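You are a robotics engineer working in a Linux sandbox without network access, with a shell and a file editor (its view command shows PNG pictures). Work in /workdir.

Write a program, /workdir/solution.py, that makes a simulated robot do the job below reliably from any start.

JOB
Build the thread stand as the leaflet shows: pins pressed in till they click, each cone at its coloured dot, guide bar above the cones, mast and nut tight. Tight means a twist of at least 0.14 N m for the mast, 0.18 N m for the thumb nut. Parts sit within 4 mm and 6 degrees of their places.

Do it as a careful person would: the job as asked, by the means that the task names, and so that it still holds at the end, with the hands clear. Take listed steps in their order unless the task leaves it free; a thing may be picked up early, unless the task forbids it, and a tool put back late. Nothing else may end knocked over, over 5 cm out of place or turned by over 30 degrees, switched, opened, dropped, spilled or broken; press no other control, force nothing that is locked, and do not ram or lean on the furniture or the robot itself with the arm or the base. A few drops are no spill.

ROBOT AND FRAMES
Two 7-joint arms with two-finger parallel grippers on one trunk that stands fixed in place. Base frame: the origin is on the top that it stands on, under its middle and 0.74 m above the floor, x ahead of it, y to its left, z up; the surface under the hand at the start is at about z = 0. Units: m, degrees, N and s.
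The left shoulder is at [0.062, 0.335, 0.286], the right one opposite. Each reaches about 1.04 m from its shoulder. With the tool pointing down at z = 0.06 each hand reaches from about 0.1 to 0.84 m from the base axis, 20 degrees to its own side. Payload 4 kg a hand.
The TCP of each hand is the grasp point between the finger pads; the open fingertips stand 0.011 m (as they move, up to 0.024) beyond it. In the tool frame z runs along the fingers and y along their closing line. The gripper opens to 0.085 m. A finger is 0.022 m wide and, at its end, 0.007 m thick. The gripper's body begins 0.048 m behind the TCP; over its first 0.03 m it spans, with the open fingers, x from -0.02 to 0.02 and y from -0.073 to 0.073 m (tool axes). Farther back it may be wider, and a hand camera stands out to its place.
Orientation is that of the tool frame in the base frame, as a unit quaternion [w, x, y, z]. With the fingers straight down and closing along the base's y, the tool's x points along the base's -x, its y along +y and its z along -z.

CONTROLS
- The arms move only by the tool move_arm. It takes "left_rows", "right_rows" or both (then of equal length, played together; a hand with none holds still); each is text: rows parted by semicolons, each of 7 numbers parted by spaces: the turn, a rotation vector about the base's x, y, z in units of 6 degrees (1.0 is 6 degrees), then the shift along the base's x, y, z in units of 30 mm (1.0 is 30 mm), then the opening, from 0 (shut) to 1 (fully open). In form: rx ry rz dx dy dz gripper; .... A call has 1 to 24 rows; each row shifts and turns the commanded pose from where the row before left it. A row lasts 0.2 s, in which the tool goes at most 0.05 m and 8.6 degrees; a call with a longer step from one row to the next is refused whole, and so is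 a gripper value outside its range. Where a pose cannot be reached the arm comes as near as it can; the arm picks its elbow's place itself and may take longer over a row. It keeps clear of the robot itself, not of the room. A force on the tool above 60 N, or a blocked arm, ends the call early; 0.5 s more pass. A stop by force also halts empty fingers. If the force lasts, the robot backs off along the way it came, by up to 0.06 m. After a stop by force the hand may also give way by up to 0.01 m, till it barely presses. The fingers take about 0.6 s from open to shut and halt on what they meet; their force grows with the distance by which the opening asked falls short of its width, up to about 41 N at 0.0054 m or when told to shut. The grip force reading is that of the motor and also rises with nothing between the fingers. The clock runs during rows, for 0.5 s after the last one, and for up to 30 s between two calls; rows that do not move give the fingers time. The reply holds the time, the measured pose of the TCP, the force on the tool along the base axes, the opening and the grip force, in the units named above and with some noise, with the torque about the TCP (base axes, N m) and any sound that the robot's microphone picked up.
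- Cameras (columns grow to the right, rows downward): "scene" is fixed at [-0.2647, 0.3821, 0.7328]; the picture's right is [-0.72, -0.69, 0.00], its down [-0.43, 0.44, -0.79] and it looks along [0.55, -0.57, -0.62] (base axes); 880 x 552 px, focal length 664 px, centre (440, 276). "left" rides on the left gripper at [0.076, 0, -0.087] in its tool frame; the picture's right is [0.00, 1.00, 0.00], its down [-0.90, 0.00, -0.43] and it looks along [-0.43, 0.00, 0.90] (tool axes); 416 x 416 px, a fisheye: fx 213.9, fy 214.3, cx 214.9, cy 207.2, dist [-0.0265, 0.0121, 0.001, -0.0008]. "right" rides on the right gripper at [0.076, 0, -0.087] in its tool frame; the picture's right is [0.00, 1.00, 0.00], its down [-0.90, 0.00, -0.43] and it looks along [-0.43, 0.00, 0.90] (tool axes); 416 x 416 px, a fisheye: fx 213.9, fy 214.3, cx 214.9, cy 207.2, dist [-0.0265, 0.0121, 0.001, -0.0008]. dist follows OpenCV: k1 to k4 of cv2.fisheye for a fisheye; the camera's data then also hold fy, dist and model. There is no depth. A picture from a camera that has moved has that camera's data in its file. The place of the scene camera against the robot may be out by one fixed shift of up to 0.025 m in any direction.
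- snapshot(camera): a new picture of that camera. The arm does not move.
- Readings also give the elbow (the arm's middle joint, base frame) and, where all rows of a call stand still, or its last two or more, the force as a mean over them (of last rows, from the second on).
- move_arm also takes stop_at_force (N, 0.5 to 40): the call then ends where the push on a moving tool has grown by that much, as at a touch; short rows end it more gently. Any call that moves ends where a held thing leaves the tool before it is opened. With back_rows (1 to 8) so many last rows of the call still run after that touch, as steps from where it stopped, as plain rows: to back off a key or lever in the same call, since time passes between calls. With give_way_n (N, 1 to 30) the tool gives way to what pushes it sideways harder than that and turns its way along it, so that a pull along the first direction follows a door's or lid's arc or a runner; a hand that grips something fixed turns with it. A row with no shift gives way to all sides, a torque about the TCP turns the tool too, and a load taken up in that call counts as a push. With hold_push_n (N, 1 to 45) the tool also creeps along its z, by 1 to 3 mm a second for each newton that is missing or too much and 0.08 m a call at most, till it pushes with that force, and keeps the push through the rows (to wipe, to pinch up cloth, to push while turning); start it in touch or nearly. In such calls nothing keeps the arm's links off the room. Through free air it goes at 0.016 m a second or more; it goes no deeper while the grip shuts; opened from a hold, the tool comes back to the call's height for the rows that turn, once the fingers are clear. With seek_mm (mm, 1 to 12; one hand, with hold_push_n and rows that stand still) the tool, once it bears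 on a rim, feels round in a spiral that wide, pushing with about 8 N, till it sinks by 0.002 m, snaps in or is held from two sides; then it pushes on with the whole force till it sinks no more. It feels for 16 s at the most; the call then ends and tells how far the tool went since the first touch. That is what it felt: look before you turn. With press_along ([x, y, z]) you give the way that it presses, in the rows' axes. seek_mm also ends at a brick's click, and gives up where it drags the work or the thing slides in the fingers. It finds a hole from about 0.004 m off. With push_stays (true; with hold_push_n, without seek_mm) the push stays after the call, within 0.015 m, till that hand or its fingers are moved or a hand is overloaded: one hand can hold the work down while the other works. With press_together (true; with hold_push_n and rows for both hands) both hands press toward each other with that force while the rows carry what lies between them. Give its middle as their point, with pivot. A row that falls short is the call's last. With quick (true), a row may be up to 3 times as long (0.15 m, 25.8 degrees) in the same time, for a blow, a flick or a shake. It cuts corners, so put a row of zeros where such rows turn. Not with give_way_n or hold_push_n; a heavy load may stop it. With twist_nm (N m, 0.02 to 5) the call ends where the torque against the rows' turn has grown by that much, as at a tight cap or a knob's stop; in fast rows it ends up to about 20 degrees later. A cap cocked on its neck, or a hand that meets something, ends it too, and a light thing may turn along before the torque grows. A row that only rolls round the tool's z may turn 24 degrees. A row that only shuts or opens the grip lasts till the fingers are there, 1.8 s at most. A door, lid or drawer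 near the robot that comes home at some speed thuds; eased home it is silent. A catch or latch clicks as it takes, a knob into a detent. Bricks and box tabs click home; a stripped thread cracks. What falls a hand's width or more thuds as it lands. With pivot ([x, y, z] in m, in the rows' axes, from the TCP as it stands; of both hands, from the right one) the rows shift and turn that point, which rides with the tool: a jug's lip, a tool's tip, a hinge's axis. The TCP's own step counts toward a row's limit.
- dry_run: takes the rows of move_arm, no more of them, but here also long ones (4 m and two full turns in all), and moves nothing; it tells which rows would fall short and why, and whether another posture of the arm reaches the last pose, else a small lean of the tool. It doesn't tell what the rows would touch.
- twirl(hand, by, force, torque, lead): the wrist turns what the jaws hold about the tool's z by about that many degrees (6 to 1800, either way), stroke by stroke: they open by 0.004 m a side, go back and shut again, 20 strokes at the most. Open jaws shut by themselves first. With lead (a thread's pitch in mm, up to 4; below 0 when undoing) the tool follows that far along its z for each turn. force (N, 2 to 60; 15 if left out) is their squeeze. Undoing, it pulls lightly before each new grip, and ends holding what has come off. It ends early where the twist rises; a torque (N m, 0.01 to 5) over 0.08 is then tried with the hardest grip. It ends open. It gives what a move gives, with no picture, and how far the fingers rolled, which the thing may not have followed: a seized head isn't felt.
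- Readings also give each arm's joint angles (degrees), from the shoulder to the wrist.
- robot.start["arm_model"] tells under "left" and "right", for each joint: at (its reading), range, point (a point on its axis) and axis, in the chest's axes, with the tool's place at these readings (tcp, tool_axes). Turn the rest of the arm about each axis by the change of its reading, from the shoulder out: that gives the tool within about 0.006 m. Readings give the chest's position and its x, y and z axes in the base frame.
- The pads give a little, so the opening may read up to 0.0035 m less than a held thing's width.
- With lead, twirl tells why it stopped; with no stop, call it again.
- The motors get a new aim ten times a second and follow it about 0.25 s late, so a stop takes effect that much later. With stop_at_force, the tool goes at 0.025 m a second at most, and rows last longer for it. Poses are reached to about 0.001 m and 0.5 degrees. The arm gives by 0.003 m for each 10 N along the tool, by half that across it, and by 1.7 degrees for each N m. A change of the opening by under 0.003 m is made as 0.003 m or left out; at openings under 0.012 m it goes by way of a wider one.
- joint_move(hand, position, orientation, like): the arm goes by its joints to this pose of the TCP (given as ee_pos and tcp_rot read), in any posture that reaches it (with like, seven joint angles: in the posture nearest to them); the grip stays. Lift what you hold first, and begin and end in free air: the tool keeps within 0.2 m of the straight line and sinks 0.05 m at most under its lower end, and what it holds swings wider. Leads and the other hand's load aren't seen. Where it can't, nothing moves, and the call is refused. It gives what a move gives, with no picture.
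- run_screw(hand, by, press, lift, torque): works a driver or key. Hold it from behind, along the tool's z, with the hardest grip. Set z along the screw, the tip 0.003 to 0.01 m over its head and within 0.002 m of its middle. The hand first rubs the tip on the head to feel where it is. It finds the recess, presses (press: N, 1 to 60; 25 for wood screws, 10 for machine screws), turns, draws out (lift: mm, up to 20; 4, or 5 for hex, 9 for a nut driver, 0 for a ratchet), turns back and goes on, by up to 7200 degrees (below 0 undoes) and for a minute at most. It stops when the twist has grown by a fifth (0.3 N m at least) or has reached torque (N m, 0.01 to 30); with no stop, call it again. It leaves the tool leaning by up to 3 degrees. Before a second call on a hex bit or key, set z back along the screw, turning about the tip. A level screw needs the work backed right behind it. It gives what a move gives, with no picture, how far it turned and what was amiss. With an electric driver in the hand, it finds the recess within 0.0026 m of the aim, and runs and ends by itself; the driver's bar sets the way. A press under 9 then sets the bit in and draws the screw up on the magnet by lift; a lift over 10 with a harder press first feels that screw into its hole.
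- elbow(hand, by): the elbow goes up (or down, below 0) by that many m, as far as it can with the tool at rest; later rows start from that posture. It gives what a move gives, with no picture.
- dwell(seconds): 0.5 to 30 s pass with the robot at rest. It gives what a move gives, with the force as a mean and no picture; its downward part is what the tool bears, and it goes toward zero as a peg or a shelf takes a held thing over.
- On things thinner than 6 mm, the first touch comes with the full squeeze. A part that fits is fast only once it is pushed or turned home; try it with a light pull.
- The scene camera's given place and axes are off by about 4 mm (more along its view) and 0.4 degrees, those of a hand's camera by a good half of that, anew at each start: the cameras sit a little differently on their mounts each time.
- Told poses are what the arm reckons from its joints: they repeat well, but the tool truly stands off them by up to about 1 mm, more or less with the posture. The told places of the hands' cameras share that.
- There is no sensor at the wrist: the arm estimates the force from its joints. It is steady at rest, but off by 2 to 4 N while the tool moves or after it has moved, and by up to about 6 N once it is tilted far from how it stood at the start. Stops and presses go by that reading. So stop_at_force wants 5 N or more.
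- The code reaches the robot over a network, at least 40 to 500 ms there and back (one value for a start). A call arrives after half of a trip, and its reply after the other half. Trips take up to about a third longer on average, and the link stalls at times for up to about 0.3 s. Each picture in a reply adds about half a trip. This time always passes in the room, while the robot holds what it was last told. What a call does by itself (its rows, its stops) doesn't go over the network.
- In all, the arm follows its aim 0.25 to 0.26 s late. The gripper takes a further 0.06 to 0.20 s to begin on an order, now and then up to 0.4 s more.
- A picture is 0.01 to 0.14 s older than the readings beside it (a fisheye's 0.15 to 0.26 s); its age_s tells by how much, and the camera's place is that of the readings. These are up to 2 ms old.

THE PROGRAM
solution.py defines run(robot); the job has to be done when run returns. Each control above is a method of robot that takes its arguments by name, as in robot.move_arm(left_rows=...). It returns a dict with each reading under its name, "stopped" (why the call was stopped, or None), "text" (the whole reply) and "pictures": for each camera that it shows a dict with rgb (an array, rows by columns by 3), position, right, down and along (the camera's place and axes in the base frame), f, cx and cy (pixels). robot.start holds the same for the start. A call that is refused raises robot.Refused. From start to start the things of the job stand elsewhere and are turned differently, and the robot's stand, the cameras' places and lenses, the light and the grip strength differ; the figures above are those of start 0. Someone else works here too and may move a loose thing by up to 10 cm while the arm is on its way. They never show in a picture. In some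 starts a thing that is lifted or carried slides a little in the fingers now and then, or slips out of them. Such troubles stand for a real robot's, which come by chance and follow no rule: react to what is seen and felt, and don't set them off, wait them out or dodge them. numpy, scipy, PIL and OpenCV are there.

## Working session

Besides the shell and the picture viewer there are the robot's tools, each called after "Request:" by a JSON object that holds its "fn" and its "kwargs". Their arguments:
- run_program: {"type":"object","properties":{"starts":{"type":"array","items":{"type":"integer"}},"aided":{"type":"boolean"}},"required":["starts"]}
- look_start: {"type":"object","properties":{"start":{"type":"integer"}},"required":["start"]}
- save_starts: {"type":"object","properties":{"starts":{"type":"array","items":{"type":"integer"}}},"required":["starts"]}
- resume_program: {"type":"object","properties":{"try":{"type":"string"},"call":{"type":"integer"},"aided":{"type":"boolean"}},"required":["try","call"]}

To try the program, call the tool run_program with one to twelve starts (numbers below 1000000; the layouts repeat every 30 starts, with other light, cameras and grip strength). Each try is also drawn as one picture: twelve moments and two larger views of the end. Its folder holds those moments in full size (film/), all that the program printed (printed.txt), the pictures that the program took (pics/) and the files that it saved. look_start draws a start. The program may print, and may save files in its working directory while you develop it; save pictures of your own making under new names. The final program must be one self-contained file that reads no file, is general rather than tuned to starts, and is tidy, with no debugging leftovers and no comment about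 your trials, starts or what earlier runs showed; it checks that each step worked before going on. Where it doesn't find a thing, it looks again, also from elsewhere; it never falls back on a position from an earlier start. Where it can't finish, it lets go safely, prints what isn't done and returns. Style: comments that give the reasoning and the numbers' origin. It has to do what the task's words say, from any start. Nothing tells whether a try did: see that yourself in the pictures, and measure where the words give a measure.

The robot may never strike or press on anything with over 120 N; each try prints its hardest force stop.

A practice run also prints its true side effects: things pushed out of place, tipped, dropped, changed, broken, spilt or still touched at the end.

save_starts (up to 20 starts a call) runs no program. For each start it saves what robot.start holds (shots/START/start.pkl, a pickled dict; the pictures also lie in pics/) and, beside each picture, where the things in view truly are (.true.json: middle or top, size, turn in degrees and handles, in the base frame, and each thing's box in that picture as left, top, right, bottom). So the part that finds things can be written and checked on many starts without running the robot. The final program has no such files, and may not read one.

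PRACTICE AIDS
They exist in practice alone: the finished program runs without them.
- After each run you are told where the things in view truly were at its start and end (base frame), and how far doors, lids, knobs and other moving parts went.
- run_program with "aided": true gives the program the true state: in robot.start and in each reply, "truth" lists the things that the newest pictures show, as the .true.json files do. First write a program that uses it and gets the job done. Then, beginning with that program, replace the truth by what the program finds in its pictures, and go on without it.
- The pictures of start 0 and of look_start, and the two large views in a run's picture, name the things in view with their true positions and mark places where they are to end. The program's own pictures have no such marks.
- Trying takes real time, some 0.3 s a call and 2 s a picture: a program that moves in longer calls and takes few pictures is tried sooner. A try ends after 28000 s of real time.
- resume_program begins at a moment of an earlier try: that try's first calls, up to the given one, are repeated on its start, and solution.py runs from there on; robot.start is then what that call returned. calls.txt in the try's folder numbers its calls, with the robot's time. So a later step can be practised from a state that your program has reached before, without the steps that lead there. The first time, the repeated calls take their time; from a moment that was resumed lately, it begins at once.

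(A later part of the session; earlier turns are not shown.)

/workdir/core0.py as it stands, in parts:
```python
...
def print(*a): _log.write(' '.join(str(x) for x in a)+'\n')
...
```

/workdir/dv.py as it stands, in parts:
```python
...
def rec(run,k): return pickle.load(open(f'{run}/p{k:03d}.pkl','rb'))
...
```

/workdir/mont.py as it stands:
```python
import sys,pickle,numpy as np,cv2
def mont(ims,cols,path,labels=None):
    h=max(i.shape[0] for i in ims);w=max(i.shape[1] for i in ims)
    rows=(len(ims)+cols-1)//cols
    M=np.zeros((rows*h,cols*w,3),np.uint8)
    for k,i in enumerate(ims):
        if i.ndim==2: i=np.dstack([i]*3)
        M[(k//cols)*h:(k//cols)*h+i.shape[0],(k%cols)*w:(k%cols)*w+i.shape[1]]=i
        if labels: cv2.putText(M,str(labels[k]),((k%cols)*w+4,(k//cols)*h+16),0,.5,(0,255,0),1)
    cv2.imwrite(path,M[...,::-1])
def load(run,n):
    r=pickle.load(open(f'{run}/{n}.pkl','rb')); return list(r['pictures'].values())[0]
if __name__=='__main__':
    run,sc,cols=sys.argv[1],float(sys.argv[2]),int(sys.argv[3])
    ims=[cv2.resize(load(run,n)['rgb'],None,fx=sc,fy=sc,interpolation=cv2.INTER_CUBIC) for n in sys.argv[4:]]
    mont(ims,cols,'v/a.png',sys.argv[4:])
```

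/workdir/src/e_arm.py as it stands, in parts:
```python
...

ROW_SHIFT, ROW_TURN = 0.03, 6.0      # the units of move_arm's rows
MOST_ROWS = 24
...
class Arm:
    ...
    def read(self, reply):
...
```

```bash
cd /workdir; cat > lg.py <<'E'
import sys,re
# usage: lg.py RUN [from_call to_call]  -> events only, or calls in a range
run=sys.argv[1]; L=open(f'runs/{run}/log.txt').read().split('\n')
if len(sys.argv)==2:
    out='';n=''
    for l in L:
        m=re.match(r'  #(\d+)',l)
        if m:
            n=m[1]
            if ('stop=' in l and 'stop=None' not in l and 'pressed' not in l and 'touch' not in l) or 'REFUSED' in l: out+=f' |#{n} '+l.split('stop=')[-1][:70]
            continue
        if l.startswith(('   peak','   next','loose','cone ','seat ','cap ','nut ','mast ','pin ')) or not l: continue
        l=re.sub(r'(\d\.\d{2})\d{3,}',r'\1',l); l=re.sub(r'-?\d+\.\d{3,}',lambda m:m[0] if abs(float(m[0]))<.25 and ('set' in l or 'press' in l) else f'{float(m[0]):.2f}',l); l=re.sub(' +',' ',l).replace('[ ','[').replace(' ]',']')
        out+=(f'\n#{n} ' if l.startswith('=====') else ' | ')+l
    print(out)
else:
    a,b=map(int,sys.argv[2:4]); on=False
    for l in L:
        m=re.match(r'  #(\d+)',l)
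        if m: on=a<=int(m[1])<=b
        if on:
            l=re.sub(r'(\d\.\d\d)\d{3}\b',r'\1',l).replace('0.00 0.00 0.00 ','').replace('-0.00','0').replace('move_arm ','').replace('_rows','')
            l=re.sub(r'position.*like','like',l); l=re.sub(r'(-?\d+)\.\d(?=[,\]])',lambda m:m[0],l)
            print(l[:330])
E
for s in 0 1 4; do echo; echo START $s; python3 lg.py 016_start$s; done
```

```text
START 0
 | base 0.83 [0.25 -0.14 0.] 90.0 | calib 55 miss [0.19 0.38 0.48] mount [-2.14 -1.48 2.61] [-0.08 0.07 0.12] base [0.24 -0.14 -90.00] err [[-0.1, -0.0, 0.3, -0.1, 0.0, -0.0], [0.1, -0.1, -0.0, -0.9, -0.0, 0.1]] | calib 60 miss [0.19 0.35 0.67] mount [0.21 0.85 0.64] [0.15 0.05 0.05] base [0.24 -0.14 -89.98] err [[0.0, 0.1, 0.1, -0.3, -0.1, 0.1], [-0.0, -0.1, 0.1, -0.2, -0.0, -0.2]] | dots ('red', 'yellow', 'green', 'blue') | leaflet 0.61 [0.47 -0.08 0.] 0.0 | bar 0.79 [0.33 -0.21 0.] 89.0
#93 ===== mast | plan 14.65 right 0.0 [0.41 -0.28 0.01] | hover mast 0.31 [-0.47 0.24] 0.0 | grip mast 0.37 0.02 [-0.10 0.16 -0.00] | base fit 0.39 [-0.35 0.] 0.0 | held mast 0.33 [-4.93e-01 9.66e-01 -5.00e-04] |#117 stopped in row 8 (right hand): the force on the tool changed by as muc | set mast [0. 0. 0.] True [-0.0014 0.0003 0.0205] [-1.9 -1.9 0.2] | done mast 0.31 [0. -1.31] | twirl 720 right 5.85 | base fit 0.41 [0. 0.] 0.0 | base fit 0.41 [0.17 -0.17] 0.0 | base fit 0.42 [0.16 0.] -0.06 |#147 the twist at the wrist rose to the torque asked for [fingers rolled: 2 | rolled mast 1442.0 the twist at the wrist rose to the torque asked for
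#149 ===== pin at socket 2 | plan 29.96 left 2.42 [0.41 -0.04 0.01] | hover pin 0.36 [1.20 -1.20] 0.0 | grip pin 0.44 0.01 [0.03 0.11 0.01] | base fit 0.49 [0. -0.58] -0.05 | held pin 0.47 [-0.43 -0.95 -0.09] |#174 stopped in row 7 (left hand): the force on the tool changed by as much | set pin at socket 2 [0. 0. 0.] True [0.0002 -0.001 0.0209] [0.2 0.4 -0.8] | press 0.0209 [-0.3 1.6 3.7] False | press 0.0209 [0.1 1.8 7.3] False | press 0.0205 [-1.4 4. 10.7] False | press 0.0202 [-0.3 3.9 12.1] False | press 0.0163 [1.2 2.2 9.] True | done pin at socket 2 0.28 [0.15 -0.61]
#185 ===== pin at socket 3 | plan 36.67 left 7.02 [0.41 -0.09 0.01] | hover pin 0.49 [0.08 -0.78] 0.0 | grip pin 0.67 0.01 [-1.03 -0.32 -0.00] | base fit 0.46 [-0.55 -0.14] 0.10 | held pin 0.31 [6.06e-01 -4.58e-01 -5.00e-04] |#209 stopped in row 7 (left hand): the force on the tool changed by as much | set pin at socket 3 [0. 0. 0.] True [-0. -0.0008 0.0211] [0.5 0.4 1.3] | press 0.0211 [0.2 1. 4.2] False | press 0.0211 [0.2 0.3 6.8] False | press 0.0205 [-0.9 0.8 8.5] False | press 0.0202 [-0.8 1.1 11.3] False | press 0.0165 [0.2 1.8 8.7] True | done pin at socket 3 0.39 [-0.30 -0.59]
#220 ===== pin at socket 1 | plan 7.09 right 0.47 [0.42 -0.14 0.01] | hover pin 0.32 [0. 0.87] 0.0 | grip pin 0.33 0.01 [-2.63 -0.09 -0.01] | base fit 0.38 [0.66 0.49] 0.0 | held pin 0.31 [-2.71 -0.51 -0.01] |#245 stopped in row 6 (right hand): the force on the tool changed by as muc | set pin at socket 1 [0. 0. 0.] True [-0.0002 0.0002 0.0257] [-2.1 0.4 0.3] |#250 stopped in row 5 (right hand): the force on the tool changed by as muc | set pin at socket 1 [1.5 0. 0.] True [0.0009 0.0007 0.0261] [-2.6 -0.3 0.6] |#255 stopped in row 5 (right hand): the force on the tool changed by as muc | set pin at socket 1 [0.75 1.30 0.]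 True [0.0001 0.0011 0.0262] [-1. -1.4 1.6] |#259 stopped in row 5 (right hand): the force on the tool changed by as muc | set pin at socket 1 [-0.75 1.30 0.] True [-0.0004 0.001 0.026] [-1.7 -1.5 -1.] |#264 stopped in row 7 (right hand): the force on the tool changed by as muc | set pin at socket 1 [-1.5 0. 0.] True [-0.0014 0.001 0.0209] [-0.5 -0.6 -0.2] | press 0.0209 [0.4 0.1 2.9] False | press 0.0207 [0. -0.3 6.9] False | press 0.0195 [-0.4 -0.8 9.3] False | press 0.0173 [-0.1 -0.9 9.] False | press 0.0159 [0.6 -2.3 10.] True | done pin at socket 1 0.27 [0.45 -0.30]
#275 ===== pin at socket 4 | plan 30.23 left 14.31 [0.42 -0.19 0.01] | hover pin 0.42 [0.78 -0.78] 0.0 | grip pin 0.57 0.01 [-1.45e+00 3.92e-02 1.40e-03] | base fit 0.39 [-0.31 -0.31] 0.06 | held pin 0.34 [-2.14 -0.18 0.] | Traceback (most recent call last): |  File "solution.py", line 1505, in run |  job.build() |  ~~~~~~~~~^^ |  File "solution.py", line 1493, in build |  self.bring(step) |  ~~~~~~~~~~^^^^^^ |  File "solution.py", line 1441, in bring |  self.set_on(arm, step) |  ~~~~~~~~~~~^^^^^^^^^^^ |  File "solution.py", line 1408, in set_on |  self.align(arm, self.base.at(step.along, 0, kind.entry + 0.005) + offset) |  ~~~~~~~~~~^^^^^^^^^^^^^^^^^^^^^^^^^^^^^^^^^^^^^^^^^^^^^^^^^^^^^^^^^^^^^^^ |  File "solution.py", line 1393, in align |  arm.go(arm.aim + error, step=0.02) |  ~~~~~~^^^^^^^^^^^^^^^^^^^^^^^^^^^^ |  File "solution.py", line 941, in go |  raise Trouble(f'the {self.name} arm does not reach {np.round(tcp, 3)}') | <run_path>.Trouble: the left arm does not reach [0.24 -0.26 0.12]

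START 1
 | base 0.82 [0.32 -0.15 0.] 88.5 | calib 55 miss [0.19 0.35 0.6] mount [2.92 1.09 -0.79] [-0.07 -0.27 -0.15] base [0.32 -0.15 -91.96] err [[-0.1, -0.0, -0.2, -0.2, -0.1, -0.2], [0.1, 0.1, 0.1, -0.5, -0.1, 0.1]] | calib 67 miss [0.17 0.32 0.47] mount [-0.47 1.31 3.85] [-0.12 -0.12 0.13] base [0.32 -0.15 -91.92] err [[0.2, -0.1, 0.0, -0.1, -0.2, -0.1], [0.2, 0.1, 0.1, -1.2, -0.2, 0.0]] | dots ('red', 'yellow', 'green', 'blue') | leaflet 0.62 [0.52 -0.08 0.] 0.0 | bar 0.85 [0.40 -0.21 0.] 89.0
#93 ===== mast | plan 6.41 right 0.0 [0.46 -0.27 0.01] | hover mast 0.37 [-0.46 -0.62] 0.0 | grip mast 0.40 0.02 [0.21 0.25 -0.00] | base fit 0.50 [-0.35 -0.17] 0.0 | held mast 0.40 [1.07 0.56 -0.01] |#117 stopped in row 9 (right hand): the force on the tool changed by as muc | set mast [0. 0. 0.] True [0.0013 0. 0.0202] [0.5 -2.1 0.2] | done mast 0.38 [-0.14 -0.29] | twirl 720 right 0.0 | base fit 0.46 [0. 0.33] 0.06 | base fit 0.51 [0.16 -0.33] -0.06 |#139 it turns too hard, or the strokes slip, at about 0.28 N m [fingers rol | rolled mast 1399.0 it turns too hard, or the strokes slip, at about 0.28 N m | Traceback (most recent call last): |  File "solution.py", line 1505, in run |  job.build() |  ~~~~~~~~~^^ |  File "solution.py", line 1495, in build |  self.tighten(step) |  ~~~~~~~~~~~~^^^^^^ |  File "solution.py", line 1487, in tighten |  raise Trouble(f'the {kind.name} does not get tight') | <run_path>.Trouble: the mast does not get tight

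START 4
 | base 0.78 [0.25 0.11 0.] 107.0 | calib 71 miss [0.17 0.33 1.2] mount [-1.07 -2.53 1.07] [0.05 -0.02 -0.25] base [0.24 0.11 107.28] err [[-0.1, 0.0, -0.1, 0.0, -0.1, -0.0], [-0.1, -0.1, -0.0, 0.4, -0.1, 0.1]] | calib 59 miss [0.15 0.34 0.85] mount [1.46 4.4 1.25] [-0.04 0.06 0.13] base [0.24 0.11 107.15] err [[0.1, -0.0, -0.0, -0.1, -0.3, 0.1], [0.0, -0.0, 0.1, 0.2, -0.3, -0.1]] | dots ('red', 'yellow', 'green', 'blue') | leaflet 0.65 [0.52 0.18 0.] 0.0 | bar 0.82 [0.39 0.07 0.] 94.5
#93 ===== mast | plan 8.54 right 1.72 [0.47 -0.04 0.01] | hover mast 0.35 [-1.02 -1.17] 0.0 | grip mast 0.37 0.02 [-4.97e-02 9.28e-01 -1.00e-04] | base fit 0.43 [0.17 0.] 0.06 | held mast 0.38 [-0.11 -0.51 -0.00] |#117 stopped in row 9 (right hand): the force on the tool changed by as muc | set mast [0. 0. 0.] True [-0.0008 0.0003 0.02] [1.2 -0.3 0.7] | done mast 0.29 [-1.46 0.] | twirl 720 right 0.66 | base fit 0.44 [-0.33 0.17] -0.12 | base fit 0.45 [0.16 -0.16] 0.0 |#139 the twist at the wrist rose to the torque asked for [fingers rolled: 6 | rolled mast 1401.0 the twist at the wrist rose to the torque asked for
#141 ===== pin at socket 2 | plan 18.40 left 1.96 [0.47 0.15 0.01] | hover pin 0.35 [-0.16 0.55] 0.0 | grip pin 0.36 0.01 [-0.94 -0.13 -0.00] | base fit 0.48 [0.14 0.69] 0.15 | held pin 0.4 [-4.37e-01 -2.38e-01 -2.00e-04] |#165 stopped in row 7 (left hand): the force on the tool changed by as much | set pin at socket 2 [0. 0. 0.] True [-0.0001 0.0003 0.0207] [1.4 -1.3 -1.9] | press 0.0207 [0.8 0.1 4.8] False | press 0.0205 [0.2 0.6 9.3] False | press 0.0197 [0.7 0.6 10.8] False | press 0.0171 [0.7 -0.1 9.7] True | done pin at socket 2 0.35 [1.05 5.24]
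#175 ===== pin at socket 3 | plan 32.43 right 7.14 [0.45 0.05 0.01] | hover pin 0.40 [-0.39 -0.94] 0.0 | grip pin 0.36 0.01 [-2.56 -0.31 0.00] | base fit 0.47 [-0.28 -0.56] -0.15 | held pin 0.36 [-0.41 -0.06 0.00] |#200 stopped in row 7 (right hand): the force on the tool changed by as muc | set pin at socket 3 [0. 0. 0.] True [0.0006 -0.0002 0.0212] [0.7 -1.3 -2.1] | press 0.0212 [0.5 -2. 0.7] False | press 0.0212 [0.1 -3.1 4.4] False | press 0.0206 [0.2 -3.7 7.4] False | press 0.0198 [0.1 -4.6 10.] False | press 0.0165 [0.5 -2.8 7.7] True | done pin at socket 3 0.33 [4.65 -3.75]
#211 ===== pin at socket 1 | plan 8.75 left 1.57 [0.48 0.20 0.01] | hover pin 0.36 [0.08 1.02] 0.0 | grip pin 0.35 0.01 [-1.39 -0.06 -0.01] | base fit 0.43 [0.31 0.79] 0.17 | held pin 0.63 [-1.77 -0.30 -0.01] |#234 stopped in row 7 (left hand): the force on the tool changed by as much | set pin at socket 1 [0. 0. 0.] True [0.0004 -0.0003 0.0215] [-0.1 -2. 2.8] | press 0.0215 [-0.4 -1.4 5.5] False | press 0.0215 [-0.9 -0.5 10.2] False | press 0.0203 [-1.3 0.1 12.8] False | press 0.0197 [-1.3 0.5 15.5] False | press 0.0162 [-0.6 0.1 11.8] True | done pin at socket 1 0.48 [-0.75 0.15]
#245 ===== pin at socket 4 | plan 24.08 right 8.21 [0.46 0.10 0.01] | hover pin 0.38 [0.86 7.73] 0.0 | grip pin 0.37 0.01 [1.36 0.06 0.00] | base fit 0.42 [-0.42 -0.71] -0.20 | held pin 0.37 [6.13 -0.11 -0.02] |#270 stopped in row 5 (right hand): the force on the tool changed by as muc | set pin at socket 4 [0. 0. 0.] True [-0.0001 -0.0001 0.0281] [0.2 -2.1 -0.8] |#273 stopped in row 5 (right hand): the force on the tool changed by as muc | set pin at socket 4 [1.5 0. 0.] True [0.0013 -0. 0.028] [0.8 0.4 -2.] |#278 stopped in row 4 (right hand): the force on the tool changed by as muc | set pin at socket 4 [0.75 1.30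 0.] True [0.0007 0.0012 0.0279] [-1.2 -1.4 -0.6] |#281 stopped in row 5 (right hand): the force on the tool changed by as muc | set pin at socket 4 [-0.75 1.30 0.] True [-0.0005 0.0012 0.028] [-0.4 -0.1 -0.3] |#284 stopped in row 5 (right hand): the force on the tool changed by as muc | set pin at socket 4 [-1.5 0. 0.] True [-0.0015 0.0006 0.0282] [1.1 -0.1 -0.7] |#289 stopped in row 5 (right hand): the force on the tool changed by as muc | set pin at socket 4 [-0.75 -1.30 0.] True [-0.0003 -0.0007 0.0279] [-0.1 -1.5 1.] |#292 stopped in row 5 (right hand): the force on the tool changed by as muc | set pin at socket 4 [0.75 -1.30 0.] True [0.0001 -0.0015 0.0277] [-0.6 -0.6 0.5] |#297 stopped in row 5 (right hand): the force on the tool changed by as muc | set pin at socket 4 [3. 0. 0.] True [0.0036 0.001 0.0278] [0.6 -0.6 -0.9] |#300 stopped in row 4 (right hand): the force on the tool changed by as muc | set pin at socket 4 [2.60 1.5 0.] True [0.0026 0.0015 0.0278] [1. -0.4 -1.7] |#305 stopped in row 5 (right hand): the force on the tool changed by as muc | set pin at socket 4 [1.5 2.60 0.] True [0.0021 0.0024 0.0278] [0.1 -1.5 0.] |#309 stopped in row 5 (right hand): the force on the tool changed by as muc | set pin at socket 4 [0. 3. 0.] True [-0.0004 0.003 0.0279] [-1.5 -2.2 -0.3] |#314 stopped in row 5 (right hand): the force on the tool changed by as muc | set pin at socket 4 [-1.5 2.60 0.] True [-0.002 0.0032 0.0281] [-0.5 0.3 0.3] |#319 stopped in row 5 (right hand): the force on the tool changed by as muc | set pin at socket 4 [-2.60 1.5 0.] True [-0.0028 0.0022 0.0279] [-1.4 -1. -0.6] |#322 stopped in row 5 (right hand): the force on the tool changed by as muc | set pin at socket 4 [-3. 0. 0.] True [-0.0027 0.0004 0.0278] [-1.7 -1.3 1.1] |#325 stopped in row 5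 (right hand): the force on the tool changed by as muc | set pin at socket 4 [-2.60 -1.5 0.] True [-0.0026 -0.0009 0.0277] [-0.3 -2.1 0.1] |#329 stopped in row 5 (right hand): the force on the tool changed by as muc | set pin at socket 4 [-1.5 -2.60 0.] True [-0.0013 -0.0021 0.028] [-0.6 -2.4 -0.8] |#334 stopped in row 5 (right hand): the force on the tool changed by as muc | set pin at socket 4 [-0. -3. 0.] True [0.0006 -0.003 0.0269] [0.4 -2.2 -0.9] |#337 stopped in row 5 (right hand): the force on the tool changed by as muc | set pin at socket 4 [1.5 -2.60 0.] True [0.002 -0.002 0.027] [0.1 0.1 0.] | set pin at socket 4 [2.60 -1.5 0.] False [0.0024 -0.0017 0.0159] [0.3 -0.9 -0.3] | press 0.0159 [0. -1.8 2.9] False | press 0.0159 [-0.2 -2.6 6.] False | press 0.0159 [-0.3 -3.4 9.3] False | press 0.0157 [-0.5 -4.2 12.5] False | press 0.0157 [-0.3 -4.7 15.3] False | press 0.0156 [-1.1 -5.5 18.5] False | press 0.0156 [-1. -5.7 21.3] False | press 0.0155 [-1.8 -5.5 23.8] False | press 0.0146 [-2.2 -4.5 24.4] False | press 0.0142 [-2.6 -4.7 26.5] False | done pin at socket 4 0.21 [4.04 -5.24]
#356 ===== seat at socket 2 | plan 102.19 left 19.88 [0.31 0.32 0.] | hover seat 0.54 [0. 0.16] 0.0 | grip seat 0.51 0.05 [0.71 -0.34 0.51] | base fit 0.33 [0.33 0.99] 0.06 | held seat 0.32 [0.24 -0.67 0.17] | under pin 0.0 [-4.02 1.42 -2.89] |#382 stopped in row 19 (left hand): the force on the tool changed by as muc | set seat at socket 2 [0. 0. 0.] True [0.0001 -0.0001 0.0159] [2.4 -1.3 3.2] | done seat at socket 2 0.70 [0. 0.86]
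#388 ===== seat at socket 3 | plan 115.25 right 3.81 [0.31 0.41 0.] | hover seat 0.64 [0.74 -0.16] 0.0 | grip seat 0.52 0.05 [0.30 -0.39 0.21] | base fit 0.33 [-0.66 -0.82] 0.18 | held seat 0.27 [1.08 -0.15 0.79] | under pin 0.0 [-3.20 3.31 -2.33] |#415 stopped in row 19 (right hand): the force on the tool changed by as mu | set seat at socket 3 [0. 0. 0.] True [0.0001 -0.0005 0.0163] [-3.3 -0.1 -1.6] | done seat at socket 3 0.65 [0.69 0.17]
#421 ===== seat at socket 1 | plan 37.42 right 8.23 [0.23 0.41 0.] | hover seat 0.51 [0.41 -1.23] 0.0 | grip seat 0.41 0.05 [0.34 0.41 0.25] | base fit 0.32 [-0.35 -0.35] -0.12 | held seat 0.52 [0.35 -1.07 0.26] | under pin 0.0 [-0.69 -5.07 -0.50] |#447 stopped in row 15 (right hand): the force on the tool changed by as mu | set seat at socket 1 [0. 0. 0.] True [0.0002 0.0001 0.0263] [0.3 -0.3 -2.7] |#453 stopped in row 18 (right hand): the force on the tool changed by as mu | set seat at socket 1 [1.5 0. 0.] True [0.0019 -0.0007 0.0163] [-0.7 -1.9 -0.7] | done seat at socket 1 0.74 [1.38 -0.34]
#459 ===== seat at socket 4 | plan 80.04 right 10.52 [0.18 0.33 0.] | hover seat 0.75 [-0.16 1.88] 0.0 | grip seat 0.67 0.05 [0.79 -0.48 0.58] | base fit 0.27 [2.96 2.44] -1.80 | held seat 0.58 [1.18 -0.67 0.86] | under pin 0.0 [3.19 -3.31 2.33] |#484 stopped in row 14 (right hand): the force on the tool changed by as mu | set seat at socket 4 [0. 0. 0.] True [0. -0.0002 0.0279] [1.7 -1.3 -0.6] |#490 stopped in row 15 (right hand): the force on the tool changed by as mu | set seat at socket 4 [1.5 0. 0.] True [0.0011 -0.0004 0.0279] [3. -1.5 -1.2] |#496 stopped in row 15 (right hand): the force on the tool changed by as mu | set seat at socket 4 [0.75 1.30 0.] True [0.0009 0.0016 0.0281] [1.7 -2.1 -0.1] |#502 stopped in row 14 (right hand): the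 force on the tool changed by as mu | set seat at socket 4 [-0.75 1.30 0.] True [-0.001 0.0005 0.028] [1.3 -2.9 0.4] |#508 stopped in row 15 (right hand): the force on the tool changed by as mu | set seat at socket 4 [-1.5 0. 0.] True [-0.002 -0. 0.028] [0.9 -1.7 0.8] |#514 stopped in row 16 (right hand): the force on the tool changed by as mu | set seat at socket 4 [-0.75 -1.30 0.] True [-0.0001 -0.0009 0.0279] [0.3 -1.8 0.] |#520 stopped in row 15 (right hand): the force on the tool changed by as mu | set seat at socket 4 [0.75 -1.30 0.] True [0.0008 -0.0017 0.0281] [1.8 -1.2 0.1] |#524 stopped in row 14 (right hand): the force on the tool changed by as mu | set seat at socket 4 [3. 0. 0.] True [0.0029 -0.0004 0.028] [0. -1.6 1.8] |#528 stopped in row 14 (right hand): the force on the tool changed by as mu | set seat at socket 4 [2.60 1.5 0.] True [0.0029 0.0015 0.028] [3.1 -1.8 2.1] |#532 stopped in row 15 (right hand): the force on the tool changed by as mu | set seat at socket 4 [1.5 2.60 0.] True [0.0013 0.0026 0.0281] [1.7 -1.9 -1.] |#538 stopped in row 15 (right hand): the force on the tool changed by as mu | set seat at socket 4 [0. 3. 0.] True [0.0002 0.0035 0.0279] [0.7 -2. -0.2] |#544 stopped in row 15 (right hand): the force on the tool changed by as mu | set seat at socket 4 [-1.5 2.60 0.] True [-0.0011 0.0029 0.0279] [1. -1.4 0.3] |#550 stopped in row 14 (right hand): the force on the tool changed by as mu | set seat at socket 4 [-2.60 1.5 0.] True [-0.0028 0.0019 0.028] [0.9 -1.3 -0.2] |#555 stopped in row 14 (right hand): the force on the tool changed by as mu | set seat at socket 4 [-3. 0. 0.] True [-0.0035 -0.0011 0.0281] [2.9 -0.2 0.9] |#560 stopped in row 14 (right hand): the force on the tool changed by as mu | set seat at socket 4 [-2.60 -1.5 0.] True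 [-0.0035 -0.0019 0.0274] [1.3 -3.2 -0.1] |#564 stopped in row 14 (right hand): the force on the tool changed by as mu | set seat at socket 4 [-1.5 -2.60 0.] True [-0.0017 -0.003 0.0278] [2.1 -1.9 0.4] |#570 stopped in row 14 (right hand): the force on the tool changed by as mu | set seat at socket 4 [-0. -3. 0.] True [-0.0002 -0.0027 0.028] [2.3 -2.5 2.] |#574 stopped in row 15 (right hand): the force on the tool changed by as mu | set seat at socket 4 [1.5 -2.60 0.] True [0.0012 -0.0031 0.0279] [2.5 -2.5 2.6] |#580 stopped in row 14 (right hand): the force on the tool changed by as mu | set seat at socket 4 [2.60 -1.5 0.] True [0.0023 -0.0017 0.0281] [1.2 -0.3 1.5] | Traceback (most recent call last): |  File "solution.py", line 1505, in run |  job.build() |  ~~~~~~~~~^^ |  File "solution.py", line 1493, in build |  self.bring(step) |  ~~~~~~~~~~^^^^^^ |  File "solution.py", line 1441, in bring |  self.set_on(arm, step) |  ~~~~~~~~~~~^^^^^^^^^^^ |  File "solution.py", line 1415, in set_on |  raise Trouble(f'the {step} does not go on') | <run_path>.Trouble: the seat at socket 4 does not go on
```

```bash
cd /workdir; python3 - <<'E'
p='lg.py'; s=open(p).read()
s=s.replace("and 'pressed' not in l and 'touch' not in l","and 'force on the tool changed' not in l and 'rose to the torque' not in l")
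s=s.replace("        if l.startswith(('   peak'","        if l.startswith(('  ','Traceback','calib','press')) and '-v' not in sys.argv: continue\n        if l.startswith(('   peak'")
s=s.replace("if len(sys.argv)==2:","if len(sys.argv)==2 or '-v' in sys.argv:")
open(p,'w').write(s)
E
cat > ov.py <<'E'
import sys,pickle,glob,numpy as np,cv2,re
from mont import mont
from dv import rec
# ov.py size cols TAGREGEX RUN... : crops round the first fit of each picture with that tag; raw and overlay
half,cols,pat=int(sys.argv[1]),int(sys.argv[2]),sys.argv[3]; ims=[];lab=[]
which=0
if ':' in pat: pat,which=pat.split(':'); which=int(which)
for run in sys.argv[4:]:
    run='runs/'+run; N=pickle.load(open(run+'/notes.pkl','rb')); by={}
    for n in N: by.setdefault(n['k'],[]).append(n)
    for k,ns in by.items():
        r=rec(run,k)
        if not re.search(pat,r['tag']) or len(ns)<=which: continue
        n=ns[which]; 
        if not len(n['px']): continue
        c=(n['px'].max(0)+n['px'].min(0))/2; sc=300/(2*half)
        M=np.array([[sc,0,150-sc*c[0]],[0,sc,150-sc*c[1]]])
        im=cv2.warpAffine(r['pic']['rgb'],M,(300,300),flags=cv2.INTER_CUBIC)
        im=np.clip(im*(200/np.percentile(im,95)),0,255).astype(np.uint8)
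        for p in n['px']: cv2.circle(im,tuple(np.round((M[:,:2]@p+M[:,2])*8).astype(int)),6,(0,255,0),-1,cv2.LINE_AA,3)
        ims.append(im); lab.append(f"{run[10:]} p{k} {r['tag']} {n['score']:.2f}")
mont(ims[:cols*4],cols,'v/a.png',lab)
E
python3 ov.py 45 6 "(hover|grip) pin" 016_start0 016_start4; python3 lg.py 016_start0 290 297
```

```text
  #290 joint_move {hand: left, like: [72.5, 46.2, 0.0, 37.2, -0.0, 96.6, -66.5]} | t=547.9 p=[0.2449, -0.2577, 0.3036] F=[2.2, 1.2, -1.1] w=0.0076 g=41.1 J=[72.5, 46.1, 0.4, 37.3, -0.3, 96.5, -66.2] stop=None []
  #291 dry {'left': '5x[0.00 0.00 -1.30 0.00]'} every row is in reach
  #292 {left: 7x[0.00 0.00 -0.59 0.00]} | t=550.0 p=[0.2459, -0.2577, 0.1779] F=[1.3, 0.3, 0.1] w=0.0076 g=40.7 J=[72.3, 47.9, 0.0, 56.9, -0.1, 75.1, -66.3] stop=None []
  #294 snap p049 left over pin real=634
base fit 0.3896 [-0.3132 -0.3132] 0.0558
held pin 0.3393 [-2.1449 -0.1784  0.    ]
  #295 {left: 3x[0 0 -0.60 0.00]} | t=552.5 p=[0.2455, -0.2589, 0.1288] F=[0.4, 1.9, 8.2] w=0.0076 g=41.1 J=[72.4, 50.3, 0.0, 61.4, -0.1, 68.0, -66.4] stop=None []
  #296 {left: 1x[0.05 0.02 -0.02 -0.01 0.05 -0.16 0.00]} | t=553.4 p=[0.2455, -0.2583, 0.1258] F=[0.8, 0.8, 10.4] w=0.0076 g=41.0 J=[72.4, 50.6, 0.1, 61.3, 0.0, 68.1, -66.4] stop=None [heard: snap]
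  #297 {left: 1x[-0.01 0.01 -0.07 0.00]} | t=554.2 p=[0.2453, -0.2582, 0.1258] F=[1.3, 1.4, 14.3] w=0.0076 g=41.2 J=[72.5, 50.5, 0.1, 61.5, 0.0, 67.9, -66.5] stop=None []
Traceback (most recent call last):
  File "solution.py", line 1505, in run
    job.build()
    ~~~~~~~~~^^
  File "solution.py", line 1493, in build
    self.bring(step)
    ~~~~~~~~~~^^^^^^
  File "solution.py", line 1441, in bring
    self.set_on(arm, step)
    ~~~~~~~~~~~^^^^^^^^^^^
  File "solution.py", line 1408, in set_on
    self.align(arm, self.base.at(step.along, 0, kind.entry + 0.005) + offset)
    ~~~~~~~~~~^^^^^^^^^^^^^^^^^^^^^^^^^^^^^^^^^^^^^^^^^^^^^^^^^^^^^^^^^^^^^^^
  File "solution.py", line 1393, in align
    arm.go(arm.aim + error, step=0.02)
    ~~~~~~^^^^^^^^^^^^^^^^^^^^^^^^^^^^
  File "solution.py", line 941, in go
    raise Trouble(f'the {self.name} arm does not reach {np.round(tcp, 3)}')
<run_path>.Trouble: the left arm does not reach [ 0.245 -0.257  0.121]
```

View /workdir/v/a.png

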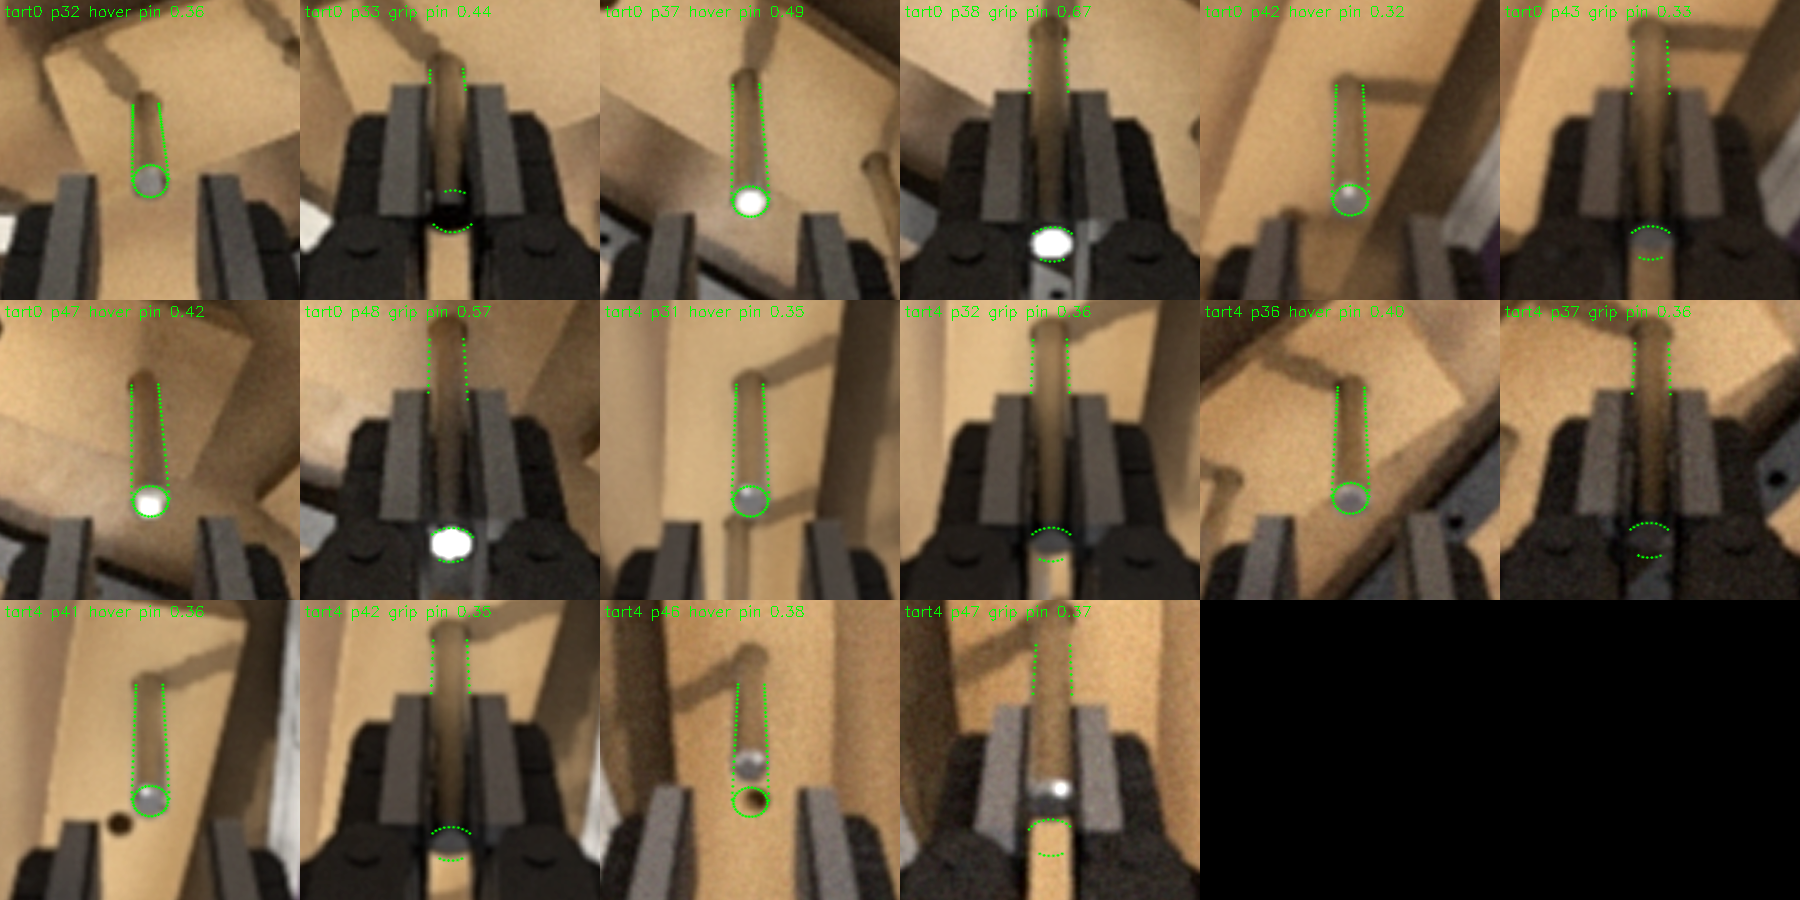

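```bash
cd /workdir; cat > crop.py <<'E'
import sys,numpy as np,cv2
from mont import mont
from dv import rec
# crop.py RUN x0 y0 x1 y1 scale cols k...
run='runs/'+sys.argv[1]; x0,y0,x1,y1=map(int,sys.argv[2:6]); sc=float(sys.argv[6]); cols=int(sys.argv[7]); ks=list(map(int,sys.argv[8:]))
rs=[rec(run,k) for k in ks]
mont([cv2.resize(r['pic']['rgb'][y0:y1,x0:x1],None,fx=sc,fy=sc,interpolation=cv2.INTER_CUBIC) for r in rs],cols,'v/a.png',[f"{k} {r['tag']}" for k,r in zip(ks,rs)])
E
python3 crop.py 016_start0 150 120 280 330 2.6 5 48 49 43 44 45; python3 lg.py 016_start0 283 290
```

```text
  #283 {left: 1x[0.02 -0.02 0.00 0.21]} | t=536.4 p=[0.4192, -0.1862, 0.1461] F=[-0.4, 0.6, -1.2] w=0.0184 g=0.1 J=[55.1, 51.2, 0.1, 56.2, -0.1, 72.5, -79.0] stop=None []
  #284 {left: 13x[0.00 0.00 -0.12 0.21], stop_at_force: 6} | t=539.6 p=[0.4189, -0.1858, 0.0962] F=[1.4, 0.1, 0.6] w=0.0184 g=0.0 J=[55.1, 54.0, 0.2, 59.9, -0.2, 66.0, -79.0] stop=None []
  #285 {left: 1x[0.00]} | t=540.8 p=[0.419, -0.1859, 0.0964] F=[1.4, -0.1, 0.4] w=0.008 g=40.7 J=[55.1, 54.0, 0.2, 59.9, -0.2, 65.9, -79.0] stop=None []
  #287 snap p048 left grip pin real=621
grip pin 0.5706 0.008 [-1.4528e+00  3.9200e-02  1.4000e-03]
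  #288 {left: 4x[0.00 0.00 0.25 0.00]} | t=543.5 p=[0.4185, -0.1867, 0.1267] F=[0.5, -0.6, -3.3] w=0.0076 g=40.7 J=[55.2, 52.2, 0.3, 57.7, -0.2, 69.9, -79.0] stop=None []
  #289 {left: 10x[0.00 0.00 0.61 0.00]} | t=546.1 p=[0.4187, -0.1864, 0.3112] F=[2.2, -0.2, -2.9] w=0.0076 g=40.9 J=[55.3, 49.5, 1.0, 29.2, -0.8, 101.2, -78.8] stop=None []
  #290 joint_move {hand: left, like: [72.5, 46.2, 0.0, 37.2, -0.0, 96.6, -66.5]} | t=547.9 p=[0.2449, -0.2577, 0.3036] F=[2.2, 1.2, -1.1] w=0.0076 g=41.1 J=[72.5, 46.1, 0.4, 37.3, -0.3, 96.5, -66.2] stop=None []
```

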